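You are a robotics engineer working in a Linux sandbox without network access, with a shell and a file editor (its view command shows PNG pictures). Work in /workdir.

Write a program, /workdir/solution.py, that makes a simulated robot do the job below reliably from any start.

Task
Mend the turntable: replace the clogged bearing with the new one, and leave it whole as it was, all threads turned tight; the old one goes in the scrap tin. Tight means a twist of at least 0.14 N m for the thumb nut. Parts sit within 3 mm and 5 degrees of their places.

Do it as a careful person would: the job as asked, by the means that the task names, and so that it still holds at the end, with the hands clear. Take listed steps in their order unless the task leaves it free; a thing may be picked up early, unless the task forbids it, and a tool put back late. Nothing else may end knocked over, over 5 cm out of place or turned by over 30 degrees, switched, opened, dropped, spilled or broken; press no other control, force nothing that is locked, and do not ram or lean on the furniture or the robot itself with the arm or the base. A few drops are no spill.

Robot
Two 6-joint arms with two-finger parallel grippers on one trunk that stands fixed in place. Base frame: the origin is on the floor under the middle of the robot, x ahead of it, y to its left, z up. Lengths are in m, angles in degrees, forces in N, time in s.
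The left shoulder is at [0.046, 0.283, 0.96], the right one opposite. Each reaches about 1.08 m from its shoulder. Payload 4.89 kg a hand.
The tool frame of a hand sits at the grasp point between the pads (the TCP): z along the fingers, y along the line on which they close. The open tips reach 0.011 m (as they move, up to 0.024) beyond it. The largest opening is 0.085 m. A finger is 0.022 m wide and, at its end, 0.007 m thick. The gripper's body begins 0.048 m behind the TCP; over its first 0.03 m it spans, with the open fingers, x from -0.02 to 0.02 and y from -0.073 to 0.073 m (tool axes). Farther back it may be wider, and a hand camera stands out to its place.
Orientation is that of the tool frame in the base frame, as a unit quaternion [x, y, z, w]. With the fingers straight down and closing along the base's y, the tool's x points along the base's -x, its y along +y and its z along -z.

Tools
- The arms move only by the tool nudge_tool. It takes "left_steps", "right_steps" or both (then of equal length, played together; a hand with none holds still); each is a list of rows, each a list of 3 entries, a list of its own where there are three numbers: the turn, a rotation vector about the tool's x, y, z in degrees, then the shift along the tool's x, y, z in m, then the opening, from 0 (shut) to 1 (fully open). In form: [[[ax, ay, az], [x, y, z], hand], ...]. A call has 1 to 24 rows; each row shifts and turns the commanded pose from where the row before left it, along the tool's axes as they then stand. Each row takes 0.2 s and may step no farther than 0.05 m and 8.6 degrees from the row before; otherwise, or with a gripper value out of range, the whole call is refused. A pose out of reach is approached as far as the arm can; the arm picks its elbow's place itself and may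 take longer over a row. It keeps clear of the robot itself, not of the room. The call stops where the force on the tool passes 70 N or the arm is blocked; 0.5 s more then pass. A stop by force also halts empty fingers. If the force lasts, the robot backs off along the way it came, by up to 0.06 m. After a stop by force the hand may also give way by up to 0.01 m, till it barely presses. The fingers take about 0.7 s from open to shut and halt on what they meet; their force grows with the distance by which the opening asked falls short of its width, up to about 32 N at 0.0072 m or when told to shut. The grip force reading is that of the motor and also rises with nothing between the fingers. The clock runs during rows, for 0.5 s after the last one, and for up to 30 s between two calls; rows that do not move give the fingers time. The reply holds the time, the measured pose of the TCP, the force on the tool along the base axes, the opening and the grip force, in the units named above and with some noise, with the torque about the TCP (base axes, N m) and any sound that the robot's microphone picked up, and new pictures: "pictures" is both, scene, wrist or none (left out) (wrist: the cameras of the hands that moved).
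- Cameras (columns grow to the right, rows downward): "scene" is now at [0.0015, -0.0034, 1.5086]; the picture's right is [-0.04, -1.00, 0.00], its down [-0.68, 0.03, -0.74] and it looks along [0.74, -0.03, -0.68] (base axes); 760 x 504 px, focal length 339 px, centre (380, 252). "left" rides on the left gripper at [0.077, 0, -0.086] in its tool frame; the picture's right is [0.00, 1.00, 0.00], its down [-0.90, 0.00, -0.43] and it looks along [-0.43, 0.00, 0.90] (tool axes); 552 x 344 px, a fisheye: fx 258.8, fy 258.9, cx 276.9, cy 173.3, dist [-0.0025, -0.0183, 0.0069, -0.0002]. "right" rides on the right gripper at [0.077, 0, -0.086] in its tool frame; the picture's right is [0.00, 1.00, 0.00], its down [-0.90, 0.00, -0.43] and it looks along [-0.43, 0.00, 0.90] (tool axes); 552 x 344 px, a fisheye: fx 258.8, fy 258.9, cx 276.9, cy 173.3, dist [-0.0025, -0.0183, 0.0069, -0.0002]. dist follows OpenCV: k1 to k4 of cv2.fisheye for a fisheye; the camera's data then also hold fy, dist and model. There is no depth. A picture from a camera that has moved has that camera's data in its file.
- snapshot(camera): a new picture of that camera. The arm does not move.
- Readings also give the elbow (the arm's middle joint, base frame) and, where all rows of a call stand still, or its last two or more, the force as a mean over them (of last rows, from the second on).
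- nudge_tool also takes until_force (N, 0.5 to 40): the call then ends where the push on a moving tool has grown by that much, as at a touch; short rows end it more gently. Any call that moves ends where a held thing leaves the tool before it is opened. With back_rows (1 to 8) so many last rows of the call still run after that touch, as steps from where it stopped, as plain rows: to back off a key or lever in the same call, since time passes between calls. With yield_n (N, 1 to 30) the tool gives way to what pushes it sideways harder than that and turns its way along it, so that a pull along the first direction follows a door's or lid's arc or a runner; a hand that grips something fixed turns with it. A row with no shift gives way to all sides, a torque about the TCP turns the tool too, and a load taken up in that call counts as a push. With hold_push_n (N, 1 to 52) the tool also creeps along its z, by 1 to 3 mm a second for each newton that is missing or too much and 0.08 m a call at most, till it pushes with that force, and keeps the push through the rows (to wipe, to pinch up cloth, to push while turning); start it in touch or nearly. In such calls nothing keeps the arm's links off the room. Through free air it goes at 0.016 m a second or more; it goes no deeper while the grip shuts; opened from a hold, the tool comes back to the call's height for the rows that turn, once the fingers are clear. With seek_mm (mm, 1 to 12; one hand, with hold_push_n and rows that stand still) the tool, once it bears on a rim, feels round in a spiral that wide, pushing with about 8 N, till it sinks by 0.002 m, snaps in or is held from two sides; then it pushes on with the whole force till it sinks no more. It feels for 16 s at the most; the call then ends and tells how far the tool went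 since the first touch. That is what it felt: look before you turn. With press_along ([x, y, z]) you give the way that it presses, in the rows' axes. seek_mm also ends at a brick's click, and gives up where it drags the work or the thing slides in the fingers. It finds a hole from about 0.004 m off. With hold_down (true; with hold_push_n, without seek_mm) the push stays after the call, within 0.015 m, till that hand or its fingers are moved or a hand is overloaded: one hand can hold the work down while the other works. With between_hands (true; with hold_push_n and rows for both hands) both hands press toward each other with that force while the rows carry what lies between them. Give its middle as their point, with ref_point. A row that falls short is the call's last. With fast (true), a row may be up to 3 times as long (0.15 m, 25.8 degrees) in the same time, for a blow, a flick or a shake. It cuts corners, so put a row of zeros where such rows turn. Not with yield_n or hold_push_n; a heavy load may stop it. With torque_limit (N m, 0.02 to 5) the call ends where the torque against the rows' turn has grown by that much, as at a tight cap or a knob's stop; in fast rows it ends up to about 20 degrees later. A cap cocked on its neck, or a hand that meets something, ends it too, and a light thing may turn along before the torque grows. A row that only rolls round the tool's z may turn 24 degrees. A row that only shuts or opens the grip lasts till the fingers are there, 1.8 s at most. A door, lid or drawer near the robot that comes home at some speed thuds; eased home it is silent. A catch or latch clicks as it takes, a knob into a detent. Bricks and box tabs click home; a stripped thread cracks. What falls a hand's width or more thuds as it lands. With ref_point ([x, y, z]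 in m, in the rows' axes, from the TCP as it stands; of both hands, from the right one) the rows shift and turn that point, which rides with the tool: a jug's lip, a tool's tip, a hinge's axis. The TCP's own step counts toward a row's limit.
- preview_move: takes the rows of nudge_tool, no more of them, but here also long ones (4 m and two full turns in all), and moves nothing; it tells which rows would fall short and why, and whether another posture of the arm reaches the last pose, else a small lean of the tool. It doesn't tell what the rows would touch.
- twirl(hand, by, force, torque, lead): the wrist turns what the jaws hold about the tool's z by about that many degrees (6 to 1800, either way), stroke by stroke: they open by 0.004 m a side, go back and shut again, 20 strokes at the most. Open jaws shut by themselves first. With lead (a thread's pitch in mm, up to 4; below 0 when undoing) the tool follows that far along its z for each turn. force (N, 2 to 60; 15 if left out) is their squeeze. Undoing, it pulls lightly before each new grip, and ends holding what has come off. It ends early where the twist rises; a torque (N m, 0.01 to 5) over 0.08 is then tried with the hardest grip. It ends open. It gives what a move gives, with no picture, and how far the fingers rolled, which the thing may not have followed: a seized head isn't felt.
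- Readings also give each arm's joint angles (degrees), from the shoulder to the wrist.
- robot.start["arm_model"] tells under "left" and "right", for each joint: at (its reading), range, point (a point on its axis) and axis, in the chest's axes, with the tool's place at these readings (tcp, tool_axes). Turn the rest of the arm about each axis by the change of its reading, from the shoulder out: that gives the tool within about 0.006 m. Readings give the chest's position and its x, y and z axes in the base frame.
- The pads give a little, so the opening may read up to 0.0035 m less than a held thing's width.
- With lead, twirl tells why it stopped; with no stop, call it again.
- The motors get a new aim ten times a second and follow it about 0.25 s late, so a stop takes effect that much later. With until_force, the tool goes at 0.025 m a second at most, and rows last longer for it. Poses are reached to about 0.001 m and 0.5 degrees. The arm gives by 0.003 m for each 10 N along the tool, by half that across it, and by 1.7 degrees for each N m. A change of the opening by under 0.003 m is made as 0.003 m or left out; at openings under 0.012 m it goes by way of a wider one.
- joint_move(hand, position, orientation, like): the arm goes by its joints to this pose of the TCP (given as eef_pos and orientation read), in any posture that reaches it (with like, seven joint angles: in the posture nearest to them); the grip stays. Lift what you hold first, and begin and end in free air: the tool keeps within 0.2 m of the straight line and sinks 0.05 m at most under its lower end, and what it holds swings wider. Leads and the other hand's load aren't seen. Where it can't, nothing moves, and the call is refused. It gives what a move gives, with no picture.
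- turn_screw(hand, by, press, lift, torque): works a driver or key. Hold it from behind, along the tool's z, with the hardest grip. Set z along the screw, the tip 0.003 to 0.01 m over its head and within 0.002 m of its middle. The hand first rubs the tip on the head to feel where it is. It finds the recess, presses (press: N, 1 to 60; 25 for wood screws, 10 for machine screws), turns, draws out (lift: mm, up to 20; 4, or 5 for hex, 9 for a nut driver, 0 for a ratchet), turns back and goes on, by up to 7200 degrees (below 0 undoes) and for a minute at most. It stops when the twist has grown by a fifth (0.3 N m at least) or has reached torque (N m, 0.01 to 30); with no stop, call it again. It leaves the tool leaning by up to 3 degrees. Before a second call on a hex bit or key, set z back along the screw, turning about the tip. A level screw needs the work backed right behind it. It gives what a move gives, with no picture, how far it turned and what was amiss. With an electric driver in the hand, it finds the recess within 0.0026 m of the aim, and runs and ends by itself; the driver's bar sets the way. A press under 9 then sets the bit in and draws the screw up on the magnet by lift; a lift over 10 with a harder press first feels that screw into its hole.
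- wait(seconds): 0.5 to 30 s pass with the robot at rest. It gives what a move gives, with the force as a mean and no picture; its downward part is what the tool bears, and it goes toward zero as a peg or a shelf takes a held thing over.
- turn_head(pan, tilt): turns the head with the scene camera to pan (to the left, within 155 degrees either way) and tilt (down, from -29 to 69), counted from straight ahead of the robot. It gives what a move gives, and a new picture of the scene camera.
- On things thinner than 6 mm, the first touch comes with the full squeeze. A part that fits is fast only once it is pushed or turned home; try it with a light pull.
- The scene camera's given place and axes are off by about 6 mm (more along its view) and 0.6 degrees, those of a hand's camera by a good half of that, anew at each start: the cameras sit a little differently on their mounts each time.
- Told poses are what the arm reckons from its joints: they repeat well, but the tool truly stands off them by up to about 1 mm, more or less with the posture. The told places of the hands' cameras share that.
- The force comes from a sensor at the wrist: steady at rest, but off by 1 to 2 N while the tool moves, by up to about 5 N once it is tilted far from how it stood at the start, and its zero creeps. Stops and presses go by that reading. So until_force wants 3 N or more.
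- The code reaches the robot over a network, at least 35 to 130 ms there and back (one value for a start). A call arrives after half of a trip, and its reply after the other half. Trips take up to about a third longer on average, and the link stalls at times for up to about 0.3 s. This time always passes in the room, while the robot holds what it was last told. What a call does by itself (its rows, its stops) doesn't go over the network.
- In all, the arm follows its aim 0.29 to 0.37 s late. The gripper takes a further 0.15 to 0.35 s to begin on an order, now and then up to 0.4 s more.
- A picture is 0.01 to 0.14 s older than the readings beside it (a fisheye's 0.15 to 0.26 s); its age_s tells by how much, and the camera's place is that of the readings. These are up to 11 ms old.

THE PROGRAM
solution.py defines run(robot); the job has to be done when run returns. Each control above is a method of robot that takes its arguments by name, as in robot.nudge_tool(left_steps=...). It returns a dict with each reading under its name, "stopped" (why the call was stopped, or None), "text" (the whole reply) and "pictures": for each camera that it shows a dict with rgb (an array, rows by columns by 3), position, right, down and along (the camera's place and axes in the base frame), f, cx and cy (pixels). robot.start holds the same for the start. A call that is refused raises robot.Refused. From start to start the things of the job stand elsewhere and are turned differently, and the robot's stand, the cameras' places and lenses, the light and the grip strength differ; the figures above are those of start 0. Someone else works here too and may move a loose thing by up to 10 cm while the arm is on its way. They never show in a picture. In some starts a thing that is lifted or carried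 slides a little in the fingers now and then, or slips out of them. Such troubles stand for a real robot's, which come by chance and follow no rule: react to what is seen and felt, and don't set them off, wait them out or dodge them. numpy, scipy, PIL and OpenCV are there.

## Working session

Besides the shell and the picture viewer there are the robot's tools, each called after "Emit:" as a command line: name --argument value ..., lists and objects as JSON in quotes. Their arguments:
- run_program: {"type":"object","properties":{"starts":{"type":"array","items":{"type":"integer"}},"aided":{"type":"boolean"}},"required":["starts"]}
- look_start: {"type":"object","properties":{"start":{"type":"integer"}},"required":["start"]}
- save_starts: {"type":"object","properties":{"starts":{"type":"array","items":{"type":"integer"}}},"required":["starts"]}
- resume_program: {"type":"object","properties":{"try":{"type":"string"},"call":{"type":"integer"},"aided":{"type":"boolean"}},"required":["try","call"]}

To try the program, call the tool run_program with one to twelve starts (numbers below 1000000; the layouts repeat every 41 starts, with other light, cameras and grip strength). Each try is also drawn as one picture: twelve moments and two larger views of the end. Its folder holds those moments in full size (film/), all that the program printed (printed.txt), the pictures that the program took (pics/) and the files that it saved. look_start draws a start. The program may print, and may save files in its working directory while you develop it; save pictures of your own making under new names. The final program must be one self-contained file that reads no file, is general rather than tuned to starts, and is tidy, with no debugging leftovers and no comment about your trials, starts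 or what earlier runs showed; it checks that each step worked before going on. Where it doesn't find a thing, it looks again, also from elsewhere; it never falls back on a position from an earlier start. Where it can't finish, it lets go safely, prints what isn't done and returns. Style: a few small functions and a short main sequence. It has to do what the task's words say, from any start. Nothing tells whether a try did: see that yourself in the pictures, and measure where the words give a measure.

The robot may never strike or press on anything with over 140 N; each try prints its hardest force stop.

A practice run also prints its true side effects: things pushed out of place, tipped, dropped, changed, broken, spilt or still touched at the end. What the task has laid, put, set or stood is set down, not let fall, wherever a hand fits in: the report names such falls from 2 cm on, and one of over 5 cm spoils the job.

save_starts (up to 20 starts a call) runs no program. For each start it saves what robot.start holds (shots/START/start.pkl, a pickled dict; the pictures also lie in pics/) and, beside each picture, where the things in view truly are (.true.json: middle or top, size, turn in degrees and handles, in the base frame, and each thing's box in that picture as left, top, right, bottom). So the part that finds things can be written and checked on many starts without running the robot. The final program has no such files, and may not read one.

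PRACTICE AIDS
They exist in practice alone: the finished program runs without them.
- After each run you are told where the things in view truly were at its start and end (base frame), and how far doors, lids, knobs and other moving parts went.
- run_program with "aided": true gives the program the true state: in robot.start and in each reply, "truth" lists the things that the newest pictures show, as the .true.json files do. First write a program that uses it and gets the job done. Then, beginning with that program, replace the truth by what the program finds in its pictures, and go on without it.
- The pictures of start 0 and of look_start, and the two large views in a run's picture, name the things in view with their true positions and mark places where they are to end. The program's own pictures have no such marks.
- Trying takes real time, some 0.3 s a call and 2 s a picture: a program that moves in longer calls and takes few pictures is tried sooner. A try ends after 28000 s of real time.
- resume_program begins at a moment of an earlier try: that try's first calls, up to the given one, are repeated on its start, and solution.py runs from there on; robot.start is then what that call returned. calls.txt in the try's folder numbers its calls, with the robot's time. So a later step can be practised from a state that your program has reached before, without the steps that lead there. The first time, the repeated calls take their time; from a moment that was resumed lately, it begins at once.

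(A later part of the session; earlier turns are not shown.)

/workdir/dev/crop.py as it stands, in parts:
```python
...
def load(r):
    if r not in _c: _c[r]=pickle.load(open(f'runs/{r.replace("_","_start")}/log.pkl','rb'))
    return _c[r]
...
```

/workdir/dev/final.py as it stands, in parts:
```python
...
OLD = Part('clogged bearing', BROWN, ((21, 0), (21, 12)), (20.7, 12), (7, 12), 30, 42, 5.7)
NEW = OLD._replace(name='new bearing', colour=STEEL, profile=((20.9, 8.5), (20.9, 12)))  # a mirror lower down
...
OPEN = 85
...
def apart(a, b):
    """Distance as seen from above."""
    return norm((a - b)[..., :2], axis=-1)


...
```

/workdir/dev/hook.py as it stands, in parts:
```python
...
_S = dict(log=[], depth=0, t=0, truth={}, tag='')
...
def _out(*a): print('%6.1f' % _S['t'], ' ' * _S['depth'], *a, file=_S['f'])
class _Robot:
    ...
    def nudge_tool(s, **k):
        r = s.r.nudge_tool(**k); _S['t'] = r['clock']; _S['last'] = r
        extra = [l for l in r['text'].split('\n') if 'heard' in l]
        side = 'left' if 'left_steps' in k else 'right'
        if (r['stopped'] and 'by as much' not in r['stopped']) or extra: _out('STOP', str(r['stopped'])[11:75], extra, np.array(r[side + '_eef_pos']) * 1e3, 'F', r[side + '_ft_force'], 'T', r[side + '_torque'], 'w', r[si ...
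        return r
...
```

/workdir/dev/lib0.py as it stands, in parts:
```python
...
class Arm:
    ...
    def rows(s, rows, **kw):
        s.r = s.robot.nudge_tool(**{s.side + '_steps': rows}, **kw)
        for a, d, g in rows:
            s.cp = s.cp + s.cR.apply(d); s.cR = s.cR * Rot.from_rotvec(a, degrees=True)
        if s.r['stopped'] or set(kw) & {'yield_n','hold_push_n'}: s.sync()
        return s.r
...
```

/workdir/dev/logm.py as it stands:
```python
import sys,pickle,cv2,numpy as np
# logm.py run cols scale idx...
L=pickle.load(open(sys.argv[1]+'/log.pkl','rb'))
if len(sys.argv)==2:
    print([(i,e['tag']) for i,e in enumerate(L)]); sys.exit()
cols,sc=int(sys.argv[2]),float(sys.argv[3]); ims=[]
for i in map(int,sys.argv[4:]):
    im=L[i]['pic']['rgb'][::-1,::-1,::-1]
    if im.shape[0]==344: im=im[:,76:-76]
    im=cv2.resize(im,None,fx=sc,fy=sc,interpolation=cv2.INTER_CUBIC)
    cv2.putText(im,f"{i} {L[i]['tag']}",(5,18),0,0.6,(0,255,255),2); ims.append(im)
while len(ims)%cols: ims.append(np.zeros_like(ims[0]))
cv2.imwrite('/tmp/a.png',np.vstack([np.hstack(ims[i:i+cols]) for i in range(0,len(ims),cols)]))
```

Emit:
run_program --starts '[41,42,44,45,46,48,49,51,52,53,54,55]' --aided true

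```text
start 41: the program ran to its end; ended at 710 s after 460 calls; force stops 0; side effects: none; picture: runs/017_start41/film.png
truly, at the start (base frame, m): new bearing middle [0.735, 0.195, 0.756], turned -139.0 degrees; ringed plate middle [0.815, 0.0, 0.81], turned -90.0 degrees; cork chuck middle [0.815, 0.0, 0.822], turned -90.0 degrees; thumb nut middle [0.815, 0.0, 0.851], turned -90.0 degrees; scrap tin top [0.835, -0.24, 0.754], turned -90.0 degrees; scrap tin middle [0.835, -0.24, 0.762], turned -90.0 degrees; turntable foot middle [0.815, 0.0, 0.802], turned -90.0 degrees; repair ware board middle [0.795, 0.0, 0.745], turned -90.0 degrees
truly, at the end (base frame, m): ringed plate middle [0.815, 0.0, 0.81], turned -90.0 degrees; cork chuck middle [0.816, 0.0, 0.822], turned -90.0 degrees; thumb nut middle [0.815, 0.0, 0.851], turned 99.0 degrees; clogged bearing middle [0.839, -0.24, 0.76], turned -106.0 degrees; scrap tin top [0.835, -0.24, 0.754], turned -90.0 degrees; scrap tin middle [0.835, -0.24, 0.762], turned -90.0 degrees
The turntable is mended.

start 42: the program ran to its end; ended at 738 s after 455 calls; force stops 0; side effects: none; picture: runs/017_start42/film.png
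truly, at the start (base frame, m): new bearing middle [0.893, 0.27, 0.756], turned 137.0 degrees; ringed plate middle [0.865, 0.1, 0.81], turned -90.0 degrees; cork chuck middle [0.865, 0.1, 0.822], turned -90.0 degrees; thumb nut middle [0.865, 0.1, 0.851], turned -90.0 degrees; scrap tin top [0.885, -0.14, 0.754], turned -90.0 degrees; repair ware board middle [0.845, 0.1, 0.745], turned -90.0 degrees; turntable foot middle [0.865, 0.1, 0.802], turned -90.0 degrees
truly, at the end (base frame, m): ringed plate middle [0.864, 0.099, 0.81], turned -91.0 degrees; cork chuck middle [0.865, 0.1, 0.822], turned -91.0 degrees; thumb nut middle [0.865, 0.1, 0.851], turned 152.0 degrees; clogged bearing middle [0.887, -0.139, 0.76], turned -114.0 degrees; scrap tin top [0.885, -0.14, 0.754], turned -90.0 degrees
The turntable is mended.

start 44: the program ran to its end; ended at 659 s after 436 calls; force stops 0; side effects: none; picture: runs/017_start44/film.png
truly, at the start (base frame, m): new bearing middle [0.77, 0.266, 0.756], turned 122.0 degrees; ringed plate middle [0.815, 0.0, 0.81], turned -90.0 degrees; cork chuck middle [0.815, 0.0, 0.822], turned -90.0 degrees; thumb nut middle [0.815, 0.0, 0.851], turned -90.0 degrees; scrap tin top [0.835, -0.24, 0.754], turned -90.0 degrees; scrap tin middle [0.835, -0.24, 0.762], turned -90.0 degrees; turntable foot middle [0.815, 0.0, 0.802], turned -90.0 degrees; repair ware board middle [0.795, 0.0, 0.745], turned -90.0 degrees
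truly, at the end (base frame, m): ringed plate middle [0.815, 0.001, 0.81], turned -90.0 degrees; cork chuck middle [0.816, 0.001, 0.822], turned -90.0 degrees; thumb nut middle [0.815, 0.0, 0.851], turned 156.0 degrees; clogged bearing middle [0.838, -0.239, 0.76], turned -106.0 degrees; scrap tin top [0.835, -0.24, 0.754], turned -90.0 degrees; scrap tin middle [0.835, -0.24, 0.762], turned -90.0 degrees
The turntable is mended.

start 45: the program ran to its end; ended at 687 s after 456 calls; force stops 0; side effects: none; picture: runs/017_start45/film.png
truly, at the start (base frame, m): new bearing middle [0.818, 0.231, 0.756], turned 142.0 degrees; ringed plate middle [0.815, 0.0, 0.81], turned -90.0 degrees; cork chuck middle [0.815, 0.0, 0.822], turned -90.0 degrees; thumb nut middle [0.815, 0.0, 0.851], turned -90.0 degrees; scrap tin top [0.835, -0.24, 0.754], turned -90.0 degrees; scrap tin middle [0.835, -0.24, 0.762], turned -90.0 degrees; turntable foot middle [0.815, 0.0, 0.802], turned -90.0 degrees; repair ware board middle [0.795, 0.0, 0.745], turned -90.0 degrees
truly, at the end (base frame, m): ringed plate middle [0.814, 0.0, 0.81], turned -90.0 degrees; cork chuck middle [0.815, 0.0, 0.822], turned -90.0 degrees; thumb nut middle [0.815, 0.0, 0.851], turned 153.0 degrees; clogged bearing middle [0.838, -0.238, 0.76], turned -106.0 degrees; scrap tin top [0.835, -0.24, 0.754], turned -90.0 degrees; scrap tin middle [0.835, -0.24, 0.762], turned -90.0 degrees
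Trouble: the ringed plate slipped out of the fingers.
The turntable is mended.

start 46: the program ran to its end; ended at 663 s after 422 calls; force stops 0; side effects: none; picture: runs/017_start46/film.png
truly, at the start (base frame, m): new bearing middle [0.741, 0.119, 0.756], turned -53.0 degrees; ringed plate middle [0.815, -0.05, 0.81], turned -90.0 degrees; cork chuck middle [0.815, -0.05, 0.822], turned -90.0 degrees; thumb nut middle [0.815, -0.05, 0.851], turned -90.0 degrees; scrap tin top [0.835, -0.29, 0.754], turned -90.0 degrees; scrap tin middle [0.835, -0.29, 0.762], turned -90.0 degrees
truly, at the end (base frame, m): ringed plate middle [0.815, -0.05, 0.81], turned -90.0 degrees; cork chuck middle [0.814, -0.05, 0.822], turned -90.0 degrees; thumb nut middle [0.815, -0.05, 0.851], turned 157.0 degrees; clogged bearing middle [0.838, -0.288, 0.76], turned -107.0 degrees; scrap tin top [0.835, -0.29, 0.754], turned -90.0 degrees; scrap tin middle [0.835, -0.29, 0.762], turned -90.0 degrees
The turntable is mended.

start 48: the program ran to its end; ended at 690 s after 459 calls; force stops 0; side effects: none; picture: runs/017_start48/film.png
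truly, at the start (base frame, m): new bearing middle [0.865, 0.31, 0.756], turned -141.0 degrees; ringed plate middle [0.815, 0.05, 0.81], turned -90.0 degrees; cork chuck middle [0.815, 0.05, 0.822], turned -90.0 degrees; thumb nut middle [0.815, 0.05, 0.851], turned -90.0 degrees; scrap tin top [0.835, -0.19, 0.754], turned -90.0 degrees
truly, at the end (base frame, m): ringed plate middle [0.815, 0.05, 0.81], turned -91.0 degrees; cork chuck middle [0.814, 0.05, 0.822], turned -90.0 degrees; thumb nut middle [0.815, 0.05, 0.851], turned 153.0 degrees; clogged bearing middle [0.838, -0.189, 0.76], turned -104.0 degrees; scrap tin top [0.835, -0.19, 0.754], turned -90.0 degrees; scrap tin middle [0.835, -0.19, 0.762], turned -90.0 degrees
The turntable is mended.

start 49: the program ran to its end; ended at 747 s after 452 calls; force stops 0; side effects: none; picture: runs/017_start49/film.png
truly, at the start (base frame, m): new bearing middle [0.851, 0.327, 0.756], turned 50.0 degrees; ringed plate middle [0.815, 0.1, 0.81], turned -90.0 degrees; cork chuck middle [0.815, 0.1, 0.822], turned -90.0 degrees; thumb nut middle [0.815, 0.1, 0.851], turned -90.0 degrees; scrap tin top [0.835, -0.14, 0.754], turned -90.0 degrees; turntable foot middle [0.815, 0.1, 0.802], turned -90.0 degrees; repair ware board middle [0.795, 0.1, 0.745], turned -90.0 degrees
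truly, at the end (base frame, m): ringed plate middle [0.815, 0.099, 0.81], turned -91.0 degrees; cork chuck middle [0.815, 0.099, 0.822], turned -91.0 degrees; thumb nut middle [0.815, 0.1, 0.851], turned 147.0 degrees; clogged bearing middle [0.841, -0.139, 0.76], turned -111.0 degrees; scrap tin top [0.835, -0.14, 0.754], turned -90.0 degrees
The turntable is mended.

start 51: the program ran to its end; ended at 783 s after 512 calls; force stops 0; side effects: none; picture: runs/017_start51/film.png
truly, at the start (base frame, m): new bearing middle [0.749, 0.209, 0.756], turned 95.0 degrees; ringed plate middle [0.815, 0.05, 0.81], turned -90.0 degrees; cork chuck middle [0.815, 0.05, 0.822], turned -90.0 degrees; thumb nut middle [0.815, 0.05, 0.851], turned -90.0 degrees; scrap tin top [0.835, -0.19, 0.754], turned -90.0 degrees; scrap tin middle [0.835, -0.19, 0.762], turned -90.0 degrees
truly, at the end (base frame, m): ringed plate middle [0.814, 0.049, 0.81], turned -96.0 degrees; cork chuck middle [0.814, 0.049, 0.822], turned -90.0 degrees; thumb nut middle [0.815, 0.05, 0.851], turned 154.0 degrees; clogged bearing middle [0.837, -0.188, 0.76], turned -107.0 degrees; scrap tin top [0.835, -0.19, 0.754], turned -90.0 degrees; scrap tin middle [0.835, -0.19, 0.762], turned -90.0 degrees
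Trouble: the ringed plate slipped out of the fingers.
Trouble: the new bearing slipped out of the fingers.
Trouble: the new bearing slipped out of the fingers.
The turntable is mended.

start 52: the program ran to its end; ended at 681 s after 434 calls; force stops 0; side effects: none; picture: runs/017_start52/film.png
truly, at the start (base frame, m): new bearing middle [0.814, 0.249, 0.756], turned -17.0 degrees; ringed plate middle [0.815, 0.0, 0.81], turned -90.0 degrees; cork chuck middle [0.815, 0.0, 0.822], turned -90.0 degrees; thumb nut middle [0.815, 0.0, 0.851], turned -90.0 degrees; scrap tin top [0.835, -0.24, 0.754], turned -90.0 degrees; scrap tin middle [0.835, -0.24, 0.762], turned -90.0 degrees; turntable foot middle [0.815, 0.0, 0.802], turned -90.0 degrees; repair ware board middle [0.795, 0.0, 0.745], turned -90.0 degrees
truly, at the end (base frame, m): ringed plate middle [0.815, 0.0, 0.81], turned -90.0 degrees; cork chuck middle [0.816, 0.0, 0.822], turned -90.0 degrees; thumb nut middle [0.815, 0.0, 0.851], turned 153.0 degrees; clogged bearing middle [0.839, -0.239, 0.76], turned -106.0 degrees; scrap tin top [0.835, -0.24, 0.754], turned -90.0 degrees; scrap tin middle [0.835, -0.24, 0.762], turned -90.0 degrees
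The turntable is mended.

start 53: the program ran to its end; ended at 727 s after 440 calls; force stops 0; side effects: none; picture: runs/017_start53/film.png
truly, at the start (base frame, m): new bearing middle [0.835, 0.237, 0.756], turned -109.0 degrees; ringed plate middle [0.815, 0.0, 0.81], turned -90.0 degrees; cork chuck middle [0.815, 0.0, 0.822], turned -90.0 degrees; thumb nut middle [0.815, 0.0, 0.851], turned -90.0 degrees; scrap tin top [0.835, -0.24, 0.754], turned -90.0 degrees
truly, at the end (base frame, m): ringed plate middle [0.815, 0.0, 0.81], turned -90.0 degrees; cork chuck middle [0.815, 0.0, 0.822], turned -90.0 degrees; thumb nut middle [0.815, 0.0, 0.851], turned 153.0 degrees; clogged bearing middle [0.839, -0.24, 0.76], turned -106.0 degrees; scrap tin top [0.835, -0.24, 0.754], turned -90.0 degrees; scrap tin middle [0.835, -0.24, 0.762], turned -90.0 degrees
Trouble: the new bearing is no longer in its place.
The turntable is mended.

start 54: the program ran to its end; ended at 675 s after 437 calls; force stops 0; side effects: none; picture: runs/017_start54/film.png
truly, at the start (base frame, m): new bearing middle [0.862, 0.226, 0.756], turned -73.0 degrees; ringed plate middle [0.815, 0.0, 0.81], turned -90.0 degrees; cork chuck middle [0.815, 0.0, 0.822], turned -90.0 degrees; thumb nut middle [0.815, 0.0, 0.851], turned -90.0 degrees; scrap tin top [0.835, -0.24, 0.754], turned -90.0 degrees; scrap tin middle [0.835, -0.24, 0.762], turned -90.0 degrees; turntable foot middle [0.815, 0.0, 0.802], turned -90.0 degrees; repair ware board middle [0.795, 0.0, 0.745], turned -90.0 degrees
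truly, at the end (base frame, m): ringed plate middle [0.815, 0.0, 0.81], turned -90.0 degrees; cork chuck middle [0.815, -0.001, 0.822], turned -90.0 degrees; thumb nut middle [0.815, 0.0, 0.851], turned 154.0 degrees; clogged bearing middle [0.839, -0.238, 0.76], turned -106.0 degrees; scrap tin top [0.835, -0.24, 0.754], turned -90.0 degrees; scrap tin middle [0.835, -0.24, 0.762], turned -90.0 degrees
The turntable is mended.

start 55: the program ran to its end; ended at 721 s after 469 calls; force stops 0; side effects: none; picture: runs/017_start55/film.png
truly, at the start (base frame, m): new bearing middle [0.902, 0.311, 0.756], turned -125.0 degrees; ringed plate middle [0.815, 0.05, 0.81], turned -90.0 degrees; cork chuck middle [0.815, 0.05, 0.822], turned -90.0 degrees; thumb nut middle [0.815, 0.05, 0.851], turned -90.0 degrees; scrap tin top [0.835, -0.19, 0.754], turned -90.0 degrees; scrap tin middle [0.835, -0.19, 0.762], turned -90.0 degrees
truly, at the end (base frame, m): ringed plate middle [0.816, 0.05, 0.81], turned -90.0 degrees; cork chuck middle [0.815, 0.049, 0.822], turned -90.0 degrees; thumb nut middle [0.815, 0.05, 0.851], turned 152.0 degrees; clogged bearing middle [0.838, -0.189, 0.76], turned -105.0 degrees; scrap tin top [0.835, -0.19, 0.754], turned -90.0 degrees; scrap tin middle [0.835, -0.19, 0.762], turned -90.0 degrees
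Trouble: the new bearing is no longer in its place.
The turntable is mended.
```

```bash
cd /workdir; for s in 41 42 44 45 46 48 49 51 52 53 54 55; do echo $s $(grep twist runs/017_start$s/out.txt) $(grep -c 'lowered' runs/017_start$s/out.txt); done; sed -n '/mount thumb nut/,$p' runs/017_start41/out.txt; grep -h 'STOP' runs/017_*/out.txt | cut -c1-220
```

```text
41 700.2 twist 0.23 12
42 728.0 twist 0.26 11
44 649.1 twist 0.2 8
45 677.1 twist 0.25 8
46 652.0 twist 0.23 8
48 680.2 twist 0.21 12
49 736.2 twist 0.25 9
51 773.3 twist 0.23 9
52 670.8 twist 0.25 8
53 716.2 twist 0.22 8
54 665.0 twist 0.26 11
55 710.7 twist 0.23 10
 535.0  mount thumb nut
 535.0   pick left thumb nut
 542.2    spot 56 thumb nut 25 [699.9  60.1 749.6] err [ 0.9  0.1 -0.4] 0
 546.1    spot 57 thumb nut 5 [700.   59.6 749.6] err [ 1.  -0.4 -0.4] 0
 551.5    grip [ 0.1 -0.  25.5] w 32.0
 552.4    hold 58 [ 0.1 -0.  25.5] seen [ 0.1  0.  25.9] err [ 1.1 -0.2 -0.4] 0
 561.8   screw_on left
 564.9    hold 59 [ 0.1 -0.  25.5] seen [ 0.6 -0.1 26.2] err [-0.4  1.  -0.6] 0
 571.7    lowered 2.3 off [0.4 0.1]
 573.7    hold 60 [ 0.1 -0.  25.5] seen [ 0.5 -0.3 26.5] err [-0.7  1.   0. ] 0
 577.5    lowered 2.8 off [-0.1  0. ]
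 579.5    hold 61 [ 0.1 -0.  25.5] seen [ 0.4 -0.2 26.4] err [-0.8  0.7 -0.3] 0
 582.3    lowered 0.2 off [-0.7 -0.4]
 686.9    STOP row 7 (left hand): the torque grew by the amount asked; the comm [] [815.    0.  868.7] F [-0.8, -0.3, 1.4] T [0.06, 0.02, -0.11] w 0.0307
 686.9     tighten left
 695.8      grip [-0.1 -0.  26.6] w 32.0
 700.2    twist 0.23
 704.1    inspect
 706.1   foot [815.1  -0.2 749.6] err [ 0.1 -0.2 -0.4] None
 706.1   spot 62 thumb nut 3 [815.5  -0.1 843.2] err [ 0.5 -0.1 -0.8] 0
 706.1  make_safe
 710.2  END
 686.9    STOP row 7 (left hand): the torque grew by the amount asked; the comm [] [815.    0.  868.7] F [-0.8, -0.3, 1.4] T [0.06, 0.02, -0.11] w 0.0307
 716.0    STOP row 5 (left hand): the torque grew by the amount asked; the comm [] [864.7  99.1 869. ] F [0.5, -0.3, 0.0] T [0.0, -0.03, -0.07] w 0.0317
 635.9    STOP row 5 (left hand): the torque grew by the amount asked; the comm [] [815.5   1.4 868.4] F [0.9, 0.0, -0.1] T [0.17, 0.02, -0.12] w 0.0311
 426.9    STOP row 9 (left hand): the held thing left the tool; the commanded p ['heard: thud'] [925.9 296.6 911.5] F [-0.2, -0.1, 0.1] T [0.0, 0.0, 0.0] w 0.0172
 664.7    STOP row 5 (left hand): the torque grew by the amount asked; the comm [] [815.2   0.2 869. ] F [0.5, 2.0, 1.4] T [0.01, 0.0, -0.11] w 0.0308
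 634.7    STOP row 5 (left hand): the torque grew by the amount asked; the comm [] [815.1 -49.  869.9] F [0.0, 1.8, 0.2] T [-0.02, -0.12, -0.07] w 0.0319
 669.1    STOP row 5 (left hand): the torque grew by the amount asked; the comm [] [814.5  49.8 870. ] F [0.5, 1.3, 1.0] T [-0.15, 0.05, -0.1] w 0.0316
 719.6    STOP row 5 (left hand): the torque grew by the amount asked; the comm [] [815.  100.  870.3] F [0.2, 0.8, 0.8] T [0.0, -0.04, -0.05] w 0.032
 272.7    STOP row 6 (left hand): the held thing left the tool; the commanded p [] [814.7  50.1 911.5] F [0.0, 0.2, 0.6] T [-0.05, 0.02, -0.04] w 0.0021
 438.7    STOP row 8 (left hand): the held thing left the tool; the commanded p [] [748.9 208.6 880.4] F [0.0, 0.1, -0.2] T [-0.03, 0.01, -0.02] w 0.0
 760.5    STOP row 5 (left hand): the torque grew by the amount asked; the comm [] [814.4  49.9 869.5] F [-0.7, -1.1, 0.4] T [-0.09, -0.08, -0.07] w 0.0307
 659.8    STOP row 5 (left hand): the torque grew by the amount asked; the comm [] [815.7   0.3 870.1] F [-0.1, 0.6, 0.6] T [-0.03, -0.07, -0.14] w 0.0313
 702.8    STOP row 5 (left hand): the torque grew by the amount asked; the comm [] [815.7   1.4 868.4] F [-0.2, 3.8, 0.7] T [-0.05, -0.13, -0.12] w 0.0313
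 654.6    STOP row 5 (left hand): the torque grew by the amount asked; the comm [] [815.5  -0.6 869.5] F [-0.2, -0.3, 0.0] T [0.11, -0.01, -0.12] w 0.0307
 699.0    STOP row 5 (left hand): the torque grew by the amount asked; the comm [] [815.4  49.8 870.1] F [0.1, 0.0, 0.0] T [0.1, -0.04, -0.13] w 0.032
```

```bash
cd /workdir; tail -32 runs/017_start41/calls.txt | tr '\n' ';'; cat > solution.py <<'E'
import numpy as np
def run(robot):
    r=robot.start; z=[0,0,0]; print(r['left_eef_pos'], r['left_gripper_width'], r['left_torque'])
    r=robot.nudge_tool(left_steps=[[z,z,0.55]]); r=robot.nudge_tool(left_steps=[[z,z,0.55]]*3); print('open',r['left_torque'])
    r=robot.nudge_tool(left_steps=[[z,z,0]]); print('shut',r['left_torque'])
    out=[]
    for k in range(25):
        r=robot.nudge_tool(left_steps=[[[0,0,-1],z,0]]); out.append(r['left_torque'][2])
    print(out)
E
```

```text
429 667.0 s nudge_tool;430 668.1 s nudge_tool;431 669.2 s nudge_tool;432 671.3 s nudge_tool;433 674.7 s nudge_tool;434 676.0 s nudge_tool;435 679.3 s nudge_tool;436 680.4 s nudge_tool;437 681.5 s nudge_tool;438 682.6 s nudge_tool;439 683.7 s nudge_tool;440 685.0 s nudge_tool;441 686.9 s nudge_tool;442 688.2 s nudge_tool;443 689.3 s nudge_tool;444 690.4 s nudge_tool;445 691.5 s nudge_tool;446 692.6 s nudge_tool;447 693.7 s nudge_tool;448 695.8 s nudge_tool;449 696.7 s nudge_tool;450 697.6 s nudge_tool;451 698.5 s nudge_tool;452 699.4 s nudge_tool;453 700.2 s nudge_tool;454 701.5 s nudge_tool;455 702.8 s nudge_tool;456 704.1 s nudge_tool;457 705.2 s nudge_tool;458 706.1 s nudge_tool;459 706.1 s snapshot;460 710.2 s nudge_tool;
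```

Emit:
resume_program --try "017_start41" --call 454

```text
start 41: the program ran to its end; ended at 728 s after 28 calls; force stops 0; side effects: chuck nut is still touched; picture: runs/018_start41/film.png
truly, at the start (base frame, m): new bearing middle [0.735, 0.195, 0.756], turned -139.0 degrees; ringed plate middle [0.815, 0.0, 0.81], turned -90.0 degrees; cork chuck middle [0.815, 0.0, 0.822], turned -90.0 degrees; thumb nut middle [0.815, 0.0, 0.851], turned -90.0 degrees; scrap tin top [0.835, -0.24, 0.754], turned -90.0 degrees; scrap tin middle [0.835, -0.24, 0.762], turned -90.0 degrees; turntable foot middle [0.815, 0.0, 0.802], turned -90.0 degrees; repair ware board middle [0.795, 0.0, 0.745], turned -90.0 degrees
truly, at the end (base frame, m): new bearing middle [0.815, 0.0, 0.786], turned -149.0 degrees; ringed plate middle [0.815, 0.0, 0.81], turned -90.0 degrees; cork chuck middle [0.815, 0.0, 0.822], turned -90.0 degrees; thumb nut middle [0.815, 0.0, 0.851], turned 124.0 degrees; clogged bearing middle [0.839, -0.24, 0.76], turned -106.0 degrees; scrap tin top [0.835, -0.24, 0.754], turned -90.0 degrees; turntable foot middle [0.815, 0.0, 0.802], turned -90.0 degrees; repair ware board middle [0.795, 0.0, 0.745], turned -90.0 degrees; scrap tin middle [0.835, -0.24, 0.762], turned -90.0 degrees; turntable leaflet middle [1.116, -0.047, 0.873], turned -86.0 degrees
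[0.8148, -0.0002, 0.8697] 0.048 [-0.01, -0.14, 0.01]
open [-0.02, -0.14, 0.01]
shut [-0.03, -0.13, 0.01]
[-0.2, -0.19, -0.19, -0.18, -0.19, -0.16, -0.17, -0.14, -0.15, -0.11, -0.11, -0.12, -0.1, -0.09, -0.09, -0.08, -0.07, -0.06, -0.05, -0.04, -0.02, -0.04, -0.03, -0.02, -0.04]
```

```bash
cd /workdir; cat > dev/inject.py <<'E'

# ---- DEV: drop a part in mid-carry
_plain = _Robot.nudge_tool
def _dropping(s, **k):
    if 'plan' not in _S:
        rng = np.random.default_rng(int(s.start['pictures']['scene']['rgb'].sum()) + SEED); _S['rng'] = rng
        _S['plan'] = [CHOICES[i] for i in rng.choice(len(CHOICES), COUNT, replace=False)]; _out('PLAN', _S['plan'])
    side = 'left' if 'left_steps' in k else 'right'; rows = k[side + '_steps']
    arm = _S['job'].arms[side == 'right'] if 'job' in _S else None
    if arm and arm.held and len(k) == 1 and len(rows) > 3 and np.hypot(*rows[0][1][:2]) > 0.01:
        key = arm.held.name.split()[-1 if arm.held not in (OLD, NEW) else 0] + (' off' if apart(arm.load, _S['job'].foot) < 8 else ' on')
        if key in _S['plan']:
            _S['plan'].remove(key); n = int(_S['rng'].integers(1, len(rows) - 1)); wide = (arm.held.width + 14) / OPEN
            _plain(s, **{side + '_steps': rows[:n]})
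            r = _plain(s, **{side + '_steps': [[[0, 0, 0], [0, 0, 0], wide]]}); _out('INJECT', key, np.array(r[side + '_eef_pos']) * 1e3)
            return _plain(s, **{side + '_steps': [[[0, 0, 0], [0, 0, 0], 0]]})
    return _plain(s, **k)
_Robot.nudge_tool = _dropping
E
(cat dev/final.py dev/hook.py dev/inject.py; echo "SEED=1; COUNT=1; CHOICES=['nut off','nut off','chuck off','plate off','clogged off','new on','nut on','chuck on','plate on']") > solution.py
```

```text
(no output)
```

Emit:
run_program --starts '[56,57,58,59,60,47,50,43]' --aided true

```text
start 56: the program ran to its end; ended at 762 s after 484 calls; force stops 0; side effects: none; picture: runs/019_start56/film.png
truly, at the start (base frame, m): new bearing middle [0.874, 0.289, 0.756], turned 108.0 degrees; ringed plate middle [0.815, 0.1, 0.81], turned -90.0 degrees; cork chuck middle [0.815, 0.1, 0.822], turned -90.0 degrees; thumb nut middle [0.815, 0.1, 0.851], turned -90.0 degrees; scrap tin top [0.835, -0.14, 0.754], turned -90.0 degrees; turntable foot middle [0.815, 0.1, 0.802], turned -90.0 degrees; repair ware board middle [0.795, 0.1, 0.745], turned -90.0 degrees
truly, at the end (base frame, m): ringed plate middle [0.815, 0.1, 0.81], turned -90.0 degrees; cork chuck middle [0.815, 0.101, 0.822], turned -91.0 degrees; thumb nut middle [0.815, 0.1, 0.851], turned 148.0 degrees; clogged bearing middle [0.838, -0.14, 0.76], turned -113.0 degrees; scrap tin top [0.835, -0.14, 0.754], turned -90.0 degrees
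Trouble: the thumb nut slipped out of the fingers.
The turntable is mended.

start 57: the program ran to its end; ended at 799 s after 508 calls; force stops 0; side effects: none; picture: runs/019_start57/film.png
truly, at the start (base frame, m): new bearing middle [0.881, 0.366, 0.756], turned 69.0 degrees; ringed plate middle [0.815, 0.1, 0.81], turned -90.0 degrees; cork chuck middle [0.815, 0.1, 0.822], turned -90.0 degrees; thumb nut middle [0.815, 0.1, 0.851], turned -90.0 degrees; scrap tin top [0.835, -0.14, 0.754], turned -90.0 degrees; scrap tin middle [0.835, -0.14, 0.762], turned -90.0 degrees
truly, at the end (base frame, m): ringed plate middle [0.814, 0.1, 0.81], turned -91.0 degrees; cork chuck middle [0.814, 0.101, 0.822], turned -91.0 degrees; thumb nut middle [0.815, 0.1, 0.851], turned 140.0 degrees; clogged bearing middle [0.838, -0.139, 0.76], turned -110.0 degrees; scrap tin top [0.835, -0.14, 0.754], turned -90.0 degrees
Trouble: the thumb nut slipped out of the fingers.
The turntable is mended.

start 58: the program ran to its end; ended at 646 s after 396 calls; force stops 0; side effects: none; picture: runs/019_start58/film.png
truly, at the start (base frame, m): new bearing middle [0.821, 0.379, 0.756], turned 83.0 degrees; ringed plate middle [0.865, 0.1, 0.81], turned -90.0 degrees; cork chuck middle [0.865, 0.1, 0.822], turned -90.0 degrees; thumb nut middle [0.865, 0.1, 0.851], turned -90.0 degrees; scrap tin top [0.885, -0.14, 0.754], turned -90.0 degrees; turntable foot middle [0.865, 0.1, 0.802], turned -90.0 degrees; repair ware board middle [0.845, 0.1, 0.745], turned -90.0 degrees; scrap tin middle [0.885, -0.14, 0.762], turned -90.0 degrees
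truly, at the end (base frame, m): new bearing middle [0.865, 0.1, 0.786], turned 64.0 degrees; ringed plate middle [0.793, 0.004, 0.778], turned -98.0 degrees; cork chuck middle [0.781, 0.216, 0.769], turned -84.0 degrees; thumb nut middle [0.741, 0.14, 0.757], turned -5.0 degrees; clogged bearing middle [0.888, -0.14, 0.76], turned -114.0 degrees; scrap tin top [0.885, -0.14, 0.754], turned -90.0 degrees
Trouble: the ringed plate slipped out of the fingers.
Trouble: the ringed plate is no longer in its place.
Trouble: the ringed plate is no longer in its place.
Trouble: the ringed plate is no longer in its place.
Trouble: the ringed plate is no longer in its place.
Trouble: the ringed plate is no longer in its place.
Given up: the ringed plate is no longer in its place. Not done: building the turntable up with the new bearing.

start 59: the program ran to its end; ended at 754 s after 458 calls; force stops 0; side effects: none; picture: runs/019_start59/film.png
truly, at the start (base frame, m): new bearing middle [0.753, 0.206, 0.756], turned 63.0 degrees; ringed plate middle [0.815, -0.05, 0.81], turned -90.0 degrees; cork chuck middle [0.815, -0.05, 0.822], turned -90.0 degrees; thumb nut middle [0.815, -0.05, 0.851], turned -90.0 degrees; scrap tin top [0.835, -0.29, 0.754], turned -90.0 degrees; scrap tin middle [0.835, -0.29, 0.762], turned -90.0 degrees
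truly, at the end (base frame, m): ringed plate middle [0.816, -0.05, 0.81], turned -89.0 degrees; cork chuck middle [0.815, -0.05, 0.822], turned -90.0 degrees; thumb nut middle [0.815, -0.05, 0.851], turned 157.0 degrees; clogged bearing middle [0.838, -0.293, 0.76], turned -168.0 degrees; scrap tin top [0.837, -0.293, 0.754], turned -168.0 degrees; scrap tin middle [0.837, -0.293, 0.762], turned -168.0 degrees
Trouble: the clogged bearing slipped out of the fingers.
The turntable is mended.

start 60: the program ran to its end; ended at 533 s after 357 calls; force stops 0; side effects: none; picture: runs/019_start60/film.png
truly, at the start (base frame, m): new bearing middle [0.873, 0.188, 0.756], turned -72.0 degrees; ringed plate middle [0.815, 0.05, 0.81], turned -90.0 degrees; cork chuck middle [0.815, 0.05, 0.822], turned -90.0 degrees; thumb nut middle [0.815, 0.05, 0.851], turned -90.0 degrees; scrap tin top [0.835, -0.19, 0.754], turned -90.0 degrees; scrap tin middle [0.835, -0.19, 0.762], turned -90.0 degrees; repair ware board middle [0.795, 0.05, 0.745], turned -90.0 degrees
truly, at the end (base frame, m): new bearing middle [0.815, 0.05, 0.786], turned -82.0 degrees; ringed plate middle [0.783, 0.157, 0.78], turned -83.0 degrees; cork chuck middle [0.674, 0.026, 0.769], turned -97.0 degrees; thumb nut middle [0.7, 0.11, 0.757], turned 0.0 degrees; clogged bearing middle [0.838, -0.188, 0.76], turned -105.0 degrees; scrap tin top [0.835, -0.19, 0.754], turned -90.0 degrees; scrap tin middle [0.835, -0.19, 0.762], turned -90.0 degrees
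Trouble: the ringed plate slipped out of the fingers.
Trouble: the ringed plate is no longer in its place.
Trouble: the ringed plate is no longer in its place.
Trouble: the ringed plate is no longer in its place.
Trouble: the ringed plate is no longer in its place.
Trouble: the ringed plate is no longer in its place.
Given up: the ringed plate is no longer in its place. Not done: building the turntable up with the new bearing.

start 47: the program ran to its end; ended at 554 s after 370 calls; force stops 0; side effects: chuck worn on the floor; chuck worn was dropped, not set down; picture: runs/019_start47/film.png
truly, at the start (base frame, m): new bearing middle [0.786, 0.283, 0.756], turned -97.0 degrees; ringed plate middle [0.865, 0.05, 0.81], turned -90.0 degrees; cork chuck middle [0.865, 0.05, 0.822], turned -90.0 degrees; thumb nut middle [0.865, 0.05, 0.851], turned -90.0 degrees; scrap tin top [0.885, -0.19, 0.754], turned -90.0 degrees; repair ware board middle [0.845, 0.05, 0.745], turned -90.0 degrees; turntable foot middle [0.865, 0.05, 0.802], turned -90.0 degrees
truly, at the end (base frame, m): new bearing middle [0.786, 0.283, 0.756], turned -97.0 degrees; ringed plate middle [0.761, -0.086, 0.778], turned -101.0 degrees; cork chuck middle [0.791, 0.174, 0.769], turned -84.0 degrees; thumb nut middle [0.745, 0.102, 0.757], turned -1.0 degrees; clogged bearing middle [0.591, 1.486, 0.021], turned 64.0 degrees; scrap tin top [0.885, -0.19, 0.754], turned -90.0 degrees
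Trouble: the clogged bearing slipped out of the fingers.
Trouble: the clogged bearing was not found.
Trouble: the clogged bearing was not found.
Trouble: the clogged bearing was not found.
Trouble: the clogged bearing was not found.
Trouble: the clogged bearing was not found.
Given up: the clogged bearing was not found. Not done: scrapping the clogged bearing, building the turntable up with the new bearing.

start 50: the program ran to its end; ended at 706 s after 432 calls; force stops 0; side effects: none; picture: runs/019_start50/film.png
truly, at the start (base frame, m): new bearing middle [0.885, 0.192, 0.756], turned 76.0 degrees; ringed plate middle [0.815, 0.05, 0.81], turned -90.0 degrees; cork chuck middle [0.815, 0.05, 0.822], turned -90.0 degrees; thumb nut middle [0.815, 0.05, 0.851], turned -90.0 degrees; scrap tin top [0.835, -0.19, 0.754], turned -90.0 degrees; scrap tin middle [0.835, -0.19, 0.762], turned -90.0 degrees; repair ware board middle [0.795, 0.05, 0.745], turned -90.0 degrees; turntable foot middle [0.815, 0.05, 0.802], turned -90.0 degrees
truly, at the end (base frame, m): ringed plate middle [0.815, 0.05, 0.81], turned -90.0 degrees; cork chuck middle [0.814, 0.049, 0.822], turned -90.0 degrees; thumb nut middle [0.815, 0.05, 0.851], turned 155.0 degrees; clogged bearing middle [0.839, -0.189, 0.76], turned -105.0 degrees; scrap tin top [0.835, -0.19, 0.754], turned -90.0 degrees; scrap tin middle [0.835, -0.19, 0.762], turned -90.0 degrees
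Trouble: the new bearing slipped out of the fingers.
The turntable is mended.

start 43: the program ran to its end; ended at 765 s after 470 calls; force stops 0; side effects: none; picture: runs/019_start43/film.png
truly, at the start (base frame, m): new bearing middle [0.824, 0.232, 0.756], turned -21.0 degrees; ringed plate middle [0.865, 0.05, 0.81], turned -90.0 degrees; cork chuck middle [0.865, 0.05, 0.822], turned -90.0 degrees; thumb nut middle [0.865, 0.05, 0.851], turned -90.0 degrees; scrap tin top [0.885, -0.19, 0.754], turned -90.0 degrees
truly, at the end (base frame, m): ringed plate middle [0.866, 0.05, 0.81], turned -90.0 degrees; cork chuck middle [0.865, 0.049, 0.822], turned -91.0 degrees; thumb nut middle [0.865, 0.05, 0.851], turned 146.0 degrees; clogged bearing middle [0.888, -0.19, 0.76], turned -109.0 degrees; scrap tin top [0.885, -0.19, 0.754], turned -90.0 degrees
Trouble: the thumb nut slipped out of the fingers.
The turntable is mended.
```

```bash
cd /workdir; for s in 58 60 59 47; do echo == $s; grep -A16 INJECT runs/019_start$s/out.txt | cut -c1-170; done; for s in 56 57 50 43; do echo == $s; grep -A14 INJECT runs/019_start$s/out.txt | grep 'INJECT\|spot.*err'| cut -c1-170; done
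```

```text
== 58
 509.3   INJECT plate on [803.4  18.3 913.6]
 510.9   TROUBLE the ringed plate slipped out of the fingers
 510.9  make_safe
 512.5   inspect
 515.0  foot [865.9 100.6 750.4] err [0.9 0.6 0.4] None
 515.0  mount ringed plate
 515.0   search ringed plate
 519.8    spot 49 ringed plate 4 None true [793.   4. 761.] 2
 519.8    spot 49 ringed plate 450 [793.8   4.8 763.4] err [0.8 0.8 2.4] 2
 519.8   pick left ringed plate
 529.0    spot 50 ringed plate 25 [793.8   4.  763.4] err [0.8 0.  2.4] 2
 533.5    spot 51 ringed plate 5 None true [793.   4. 761.] 2
 533.5    spot 51 ringed plate 5 None true [793.   4. 761.] 2
 533.5    TROUBLE the ringed plate is no longer in its place
 533.5  make_safe
 537.5   inspect
 540.3  foot [865.9 100.3 750.4] err [0.9 0.3 0.4] None
== 60
 425.2   INJECT plate on [791.7 107.6 913.3]
 426.9   TROUBLE the ringed plate slipped out of the fingers
 426.9  make_safe
 428.4   inspect
 430.5  foot [815.2  49.5 750.2] err [ 0.2 -0.5  0.2] None
 430.5  mount ringed plate
 430.5   search ringed plate
 434.9    spot 45 ringed plate 4 None true [783. 157. 747.] 13
 434.9    spot 45 ringed plate 450 [785.1 153.3 763.2] err [ 2.1 -3.7 16.2] 13
 434.9   pick left ringed plate
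 443.0    spot 46 ringed plate 25 None true [783. 157. 747.] 13
 443.0    spot 46 ringed plate 25 None true [783. 157. 747.] 13
 443.0    TROUBLE the ringed plate is no longer in its place
 443.0  make_safe
 446.4   inspect
 448.9  foot [815.6  49.3 750.2] err [ 0.6 -0.7  0.2] None
 448.9  mount ringed plate
== 59
 361.5   INJECT clogged off [ 828.4 -224.1  892.8]
 363.0   TROUBLE the clogged bearing slipped out of the fingers
 363.0  make_safe
 364.6   inspect
 372.8  foot [814.8 -50.8 749.8] err [-0.2 -0.8 -0.2] None
 372.8  scrap clogged bearing
 372.8   search clogged bearing
 377.4    spot 34 clogged bearing 4 None true [ 828. -197.  750.] 0
 377.4    spot 34 clogged bearing 450 [ 831.5 -198.1  749.8] err [ 3.5 -1.1 -0.2] 0
 377.4   pick right clogged bearing
 391.3    spot 35 clogged bearing 25 [ 828.6 -197.4  749.8] err [ 0.6 -0.4 -0.2] 0
 395.8    spot 36 clogged bearing 5 [ 828.4 -196.8  749.8] err [ 0.4  0.2 -0.2] 0
 399.4    grip [ 0.   0.  27.1] w 41.5
 400.3    hold 37 [ 0.   0.  27.1] seen [-0.1 -0.1 27.1] err [-0.3  0.2 -0.2] 0
 410.9   put_down right [ 835.5 -287.3  753.8]
 417.7    lowered -0.0 off [-0.  -0.5]
 426.3   STOP  ['heard: thud'] [ 835.5 -287.8  889.7] F [0.1, 0.3, 0.2] T [-0.05, 0.04, -0.03] w 0.0852
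== 47
 344.5     INJECT clogged off [807.6  43.9 894.3]
 346.4     STOP  ['heard: thud, thud'] [807.6  43.9 894.3] F [0.4, 0.0, 0.4] T [0.0, 0.06, -0.01] w 0.0
 346.4     TROUBLE the clogged bearing slipped out of the fingers
 346.4  make_safe
 347.9   inspect
 350.1  foot [865.1  50.7 749.1] err [ 0.1  0.7 -0.9] None
 350.1  scrap clogged bearing
 350.1   search clogged bearing
 354.8    spot 35 clogged bearing 4 None true [ 591. 1486.   -9.] 90
 354.8    spot 35 clogged bearing 450 None true [ 591. 1486.   -9.] 90
 354.8    spot 35 clogged bearing 450 None true [ 591. 1486.   -9.] 90
 354.8    spot 35 clogged bearing 66 None true [ 591. 1486.   -9.] 90
 354.8    spot 35 clogged bearing 20.9 None true [ 591. 1486.   -9.] 90
 354.8    spot 35 clogged bearing 15.4 None true [ 591. 1486.   -9.] 90
 354.8    spot 35 clogged bearing 35 None true [ 591. 1486.   -9.] 90
 354.8    spot 35 clogged bearing 70 None true [ 591. 1486.   -9.] 90
 359.9    spot 36 clogged bearing 4 None true [ 591. 1486.   -9.] 90
== 56
 589.8   INJECT nut on [724.9 139.  891.4]
 600.0    spot 62 thumb nut 450 [721.9 134.6 749. ] err [ 0.9  1.6 -1. ] 0
 609.1    spot 63 thumb nut 25 [721.5 133.9 749. ] err [ 0.5  0.9 -1. ] 0
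 613.2    spot 64 thumb nut 5 [721.6 133.8 749. ] err [ 0.6  0.8 -1. ] 0
== 57
 219.6    INJECT nut off [724.6 139.7 897.1]
 230.1    spot 20 thumb nut 450 [723.9 139.  748.6] err [-1.1  0.  -1.4] 0
 239.4    spot 21 thumb nut 25 [723.7 138.6 748.6] err [-1.3 -0.4 -1.4] 0
 243.5    spot 22 thumb nut 5 [724.2 138.5 748.6] err [-0.8 -0.5 -1.4] 0
== 50
 402.8   INJECT new on [842.2 107.5 895.8]
 413.4    spot 40 new bearing 450 [879.7 167.2 751.1] err [-1.3  0.2  1.1] 180
 422.8    spot 41 new bearing 25 [880.5 166.7 751.1] err [-0.5 -0.3  1.1] 180
 427.0    spot 42 new bearing 5 [880.8 166.7 751.1] err [-0.2 -0.3  1.1] 180
== 43
 218.7    INJECT nut off [805.1  77.5 899.4]
 230.2    spot 20 thumb nut 70 [807.6  75.8 796.7] err [ 3.6 -1.2 -6.3] 0
```

```bash
cd /workdir; sed -n '/INJECT/,/mount new/p' runs/019_start59/out.txt | tail -12 | cut -c1-170; python3 - <<'E'
import sys; sys.path.insert(0,'dev')
from crop import *
L=load('019_59')
for i in range(33,41): print(i,L[i]['tag'],L[i]['p'],Rotation.from_quat(L[i]['q']).as_euler('ZYX',degrees=True).round(),L[i]['w'],{k:v for k,v in L[i]['truth'].get('scrap tin',{}).items() if k in('centre','turn','size','tilt','top')})
E
python3 dev/logm.py runs/019_start59 3 1.2 34 35 36 37 38 39
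```

```text
 377.4   pick right clogged bearing
 391.3    spot 35 clogged bearing 25 [ 828.6 -197.4  749.8] err [ 0.6 -0.4 -0.2] 0
 395.8    spot 36 clogged bearing 5 [ 828.4 -196.8  749.8] err [ 0.4  0.2 -0.2] 0
 399.4    grip [ 0.   0.  27.1] w 41.5
 400.3    hold 37 [ 0.   0.  27.1] seen [-0.1 -0.1 27.1] err [-0.3  0.2 -0.2] 0
 410.9   put_down right [ 835.5 -287.3  753.8]
 417.7    lowered -0.0 off [-0.  -0.5]
 426.3   STOP  ['heard: thud'] [ 835.5 -287.8  889.7] F [0.1, 0.3, 0.2] T [-0.05, 0.04, -0.03] w 0.0852
 427.3   spot 39 clogged bearing 40 [ 838.4 -293.6  753.8] err [ 0.4 -0.6 -0.2] 0
 427.3   inspect
 435.7  foot [814.8 -51.3 749.8] err [-0.2 -1.3 -0.2] None
 435.7  mount new bearing
33 inspect  [ 0.8162 -0.0495  0.9246] [ 148.   -0. -180.] 0.0852 {'centre': [0.835, -0.29, 0.762], 'size': [0.11, 0.09, 0.024], 'tilt': 0}
34 search clogged bearing [0.75   0.1472 1.0194] [ 158.    8. -180.] 0.0852 {'centre': [0.835, -0.29, 0.762], 'size': [0.11, 0.09, 0.024], 'tilt': 0}
35 pick clogged bearing [ 0.832  -0.1976  0.8333] [ -89.    0. -180.] 0.0648 {'centre': [0.835, -0.29, 0.762], 'size': [0.11, 0.09, 0.024], 'tilt': 0}
36 pick clogged bearing [ 0.8283 -0.198   0.7769] [ -89.    0. -180.] 0.0648 {'centre': [0.835, -0.29, 0.762], 'size': [0.11, 0.09, 0.024], 'tilt': 0}
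37 pick clogged bearing [ 0.8287 -0.1969  0.7769] [-89.   0. 180.] 0.0415 {'centre': [0.835, -0.29, 0.762], 'size': [0.11, 0.09, 0.024], 'tilt': 0}
38 pick clogged bearing [ 0.8352 -0.2946  0.8936] [-96.  -0. 180.] 0.0415 {'centre': [0.835, -0.29, 0.762], 'size': [0.11, 0.09, 0.024], 'tilt': 0}
39 put_down  [ 0.8355 -0.2878  0.8896] [-170.   -0.  180.] 0.0852 {'centre': [0.837, -0.292, 0.762], 'size': [0.11, 0.09, 0.024], 'tilt': 0}
40 inspect  [ 0.8143 -0.0509  0.9243] [ 148.    0. -180.] 0.0852 {'centre': [0.837, -0.292, 0.762], 'size': [0.11, 0.09, 0.024], 'tilt': 0}
```

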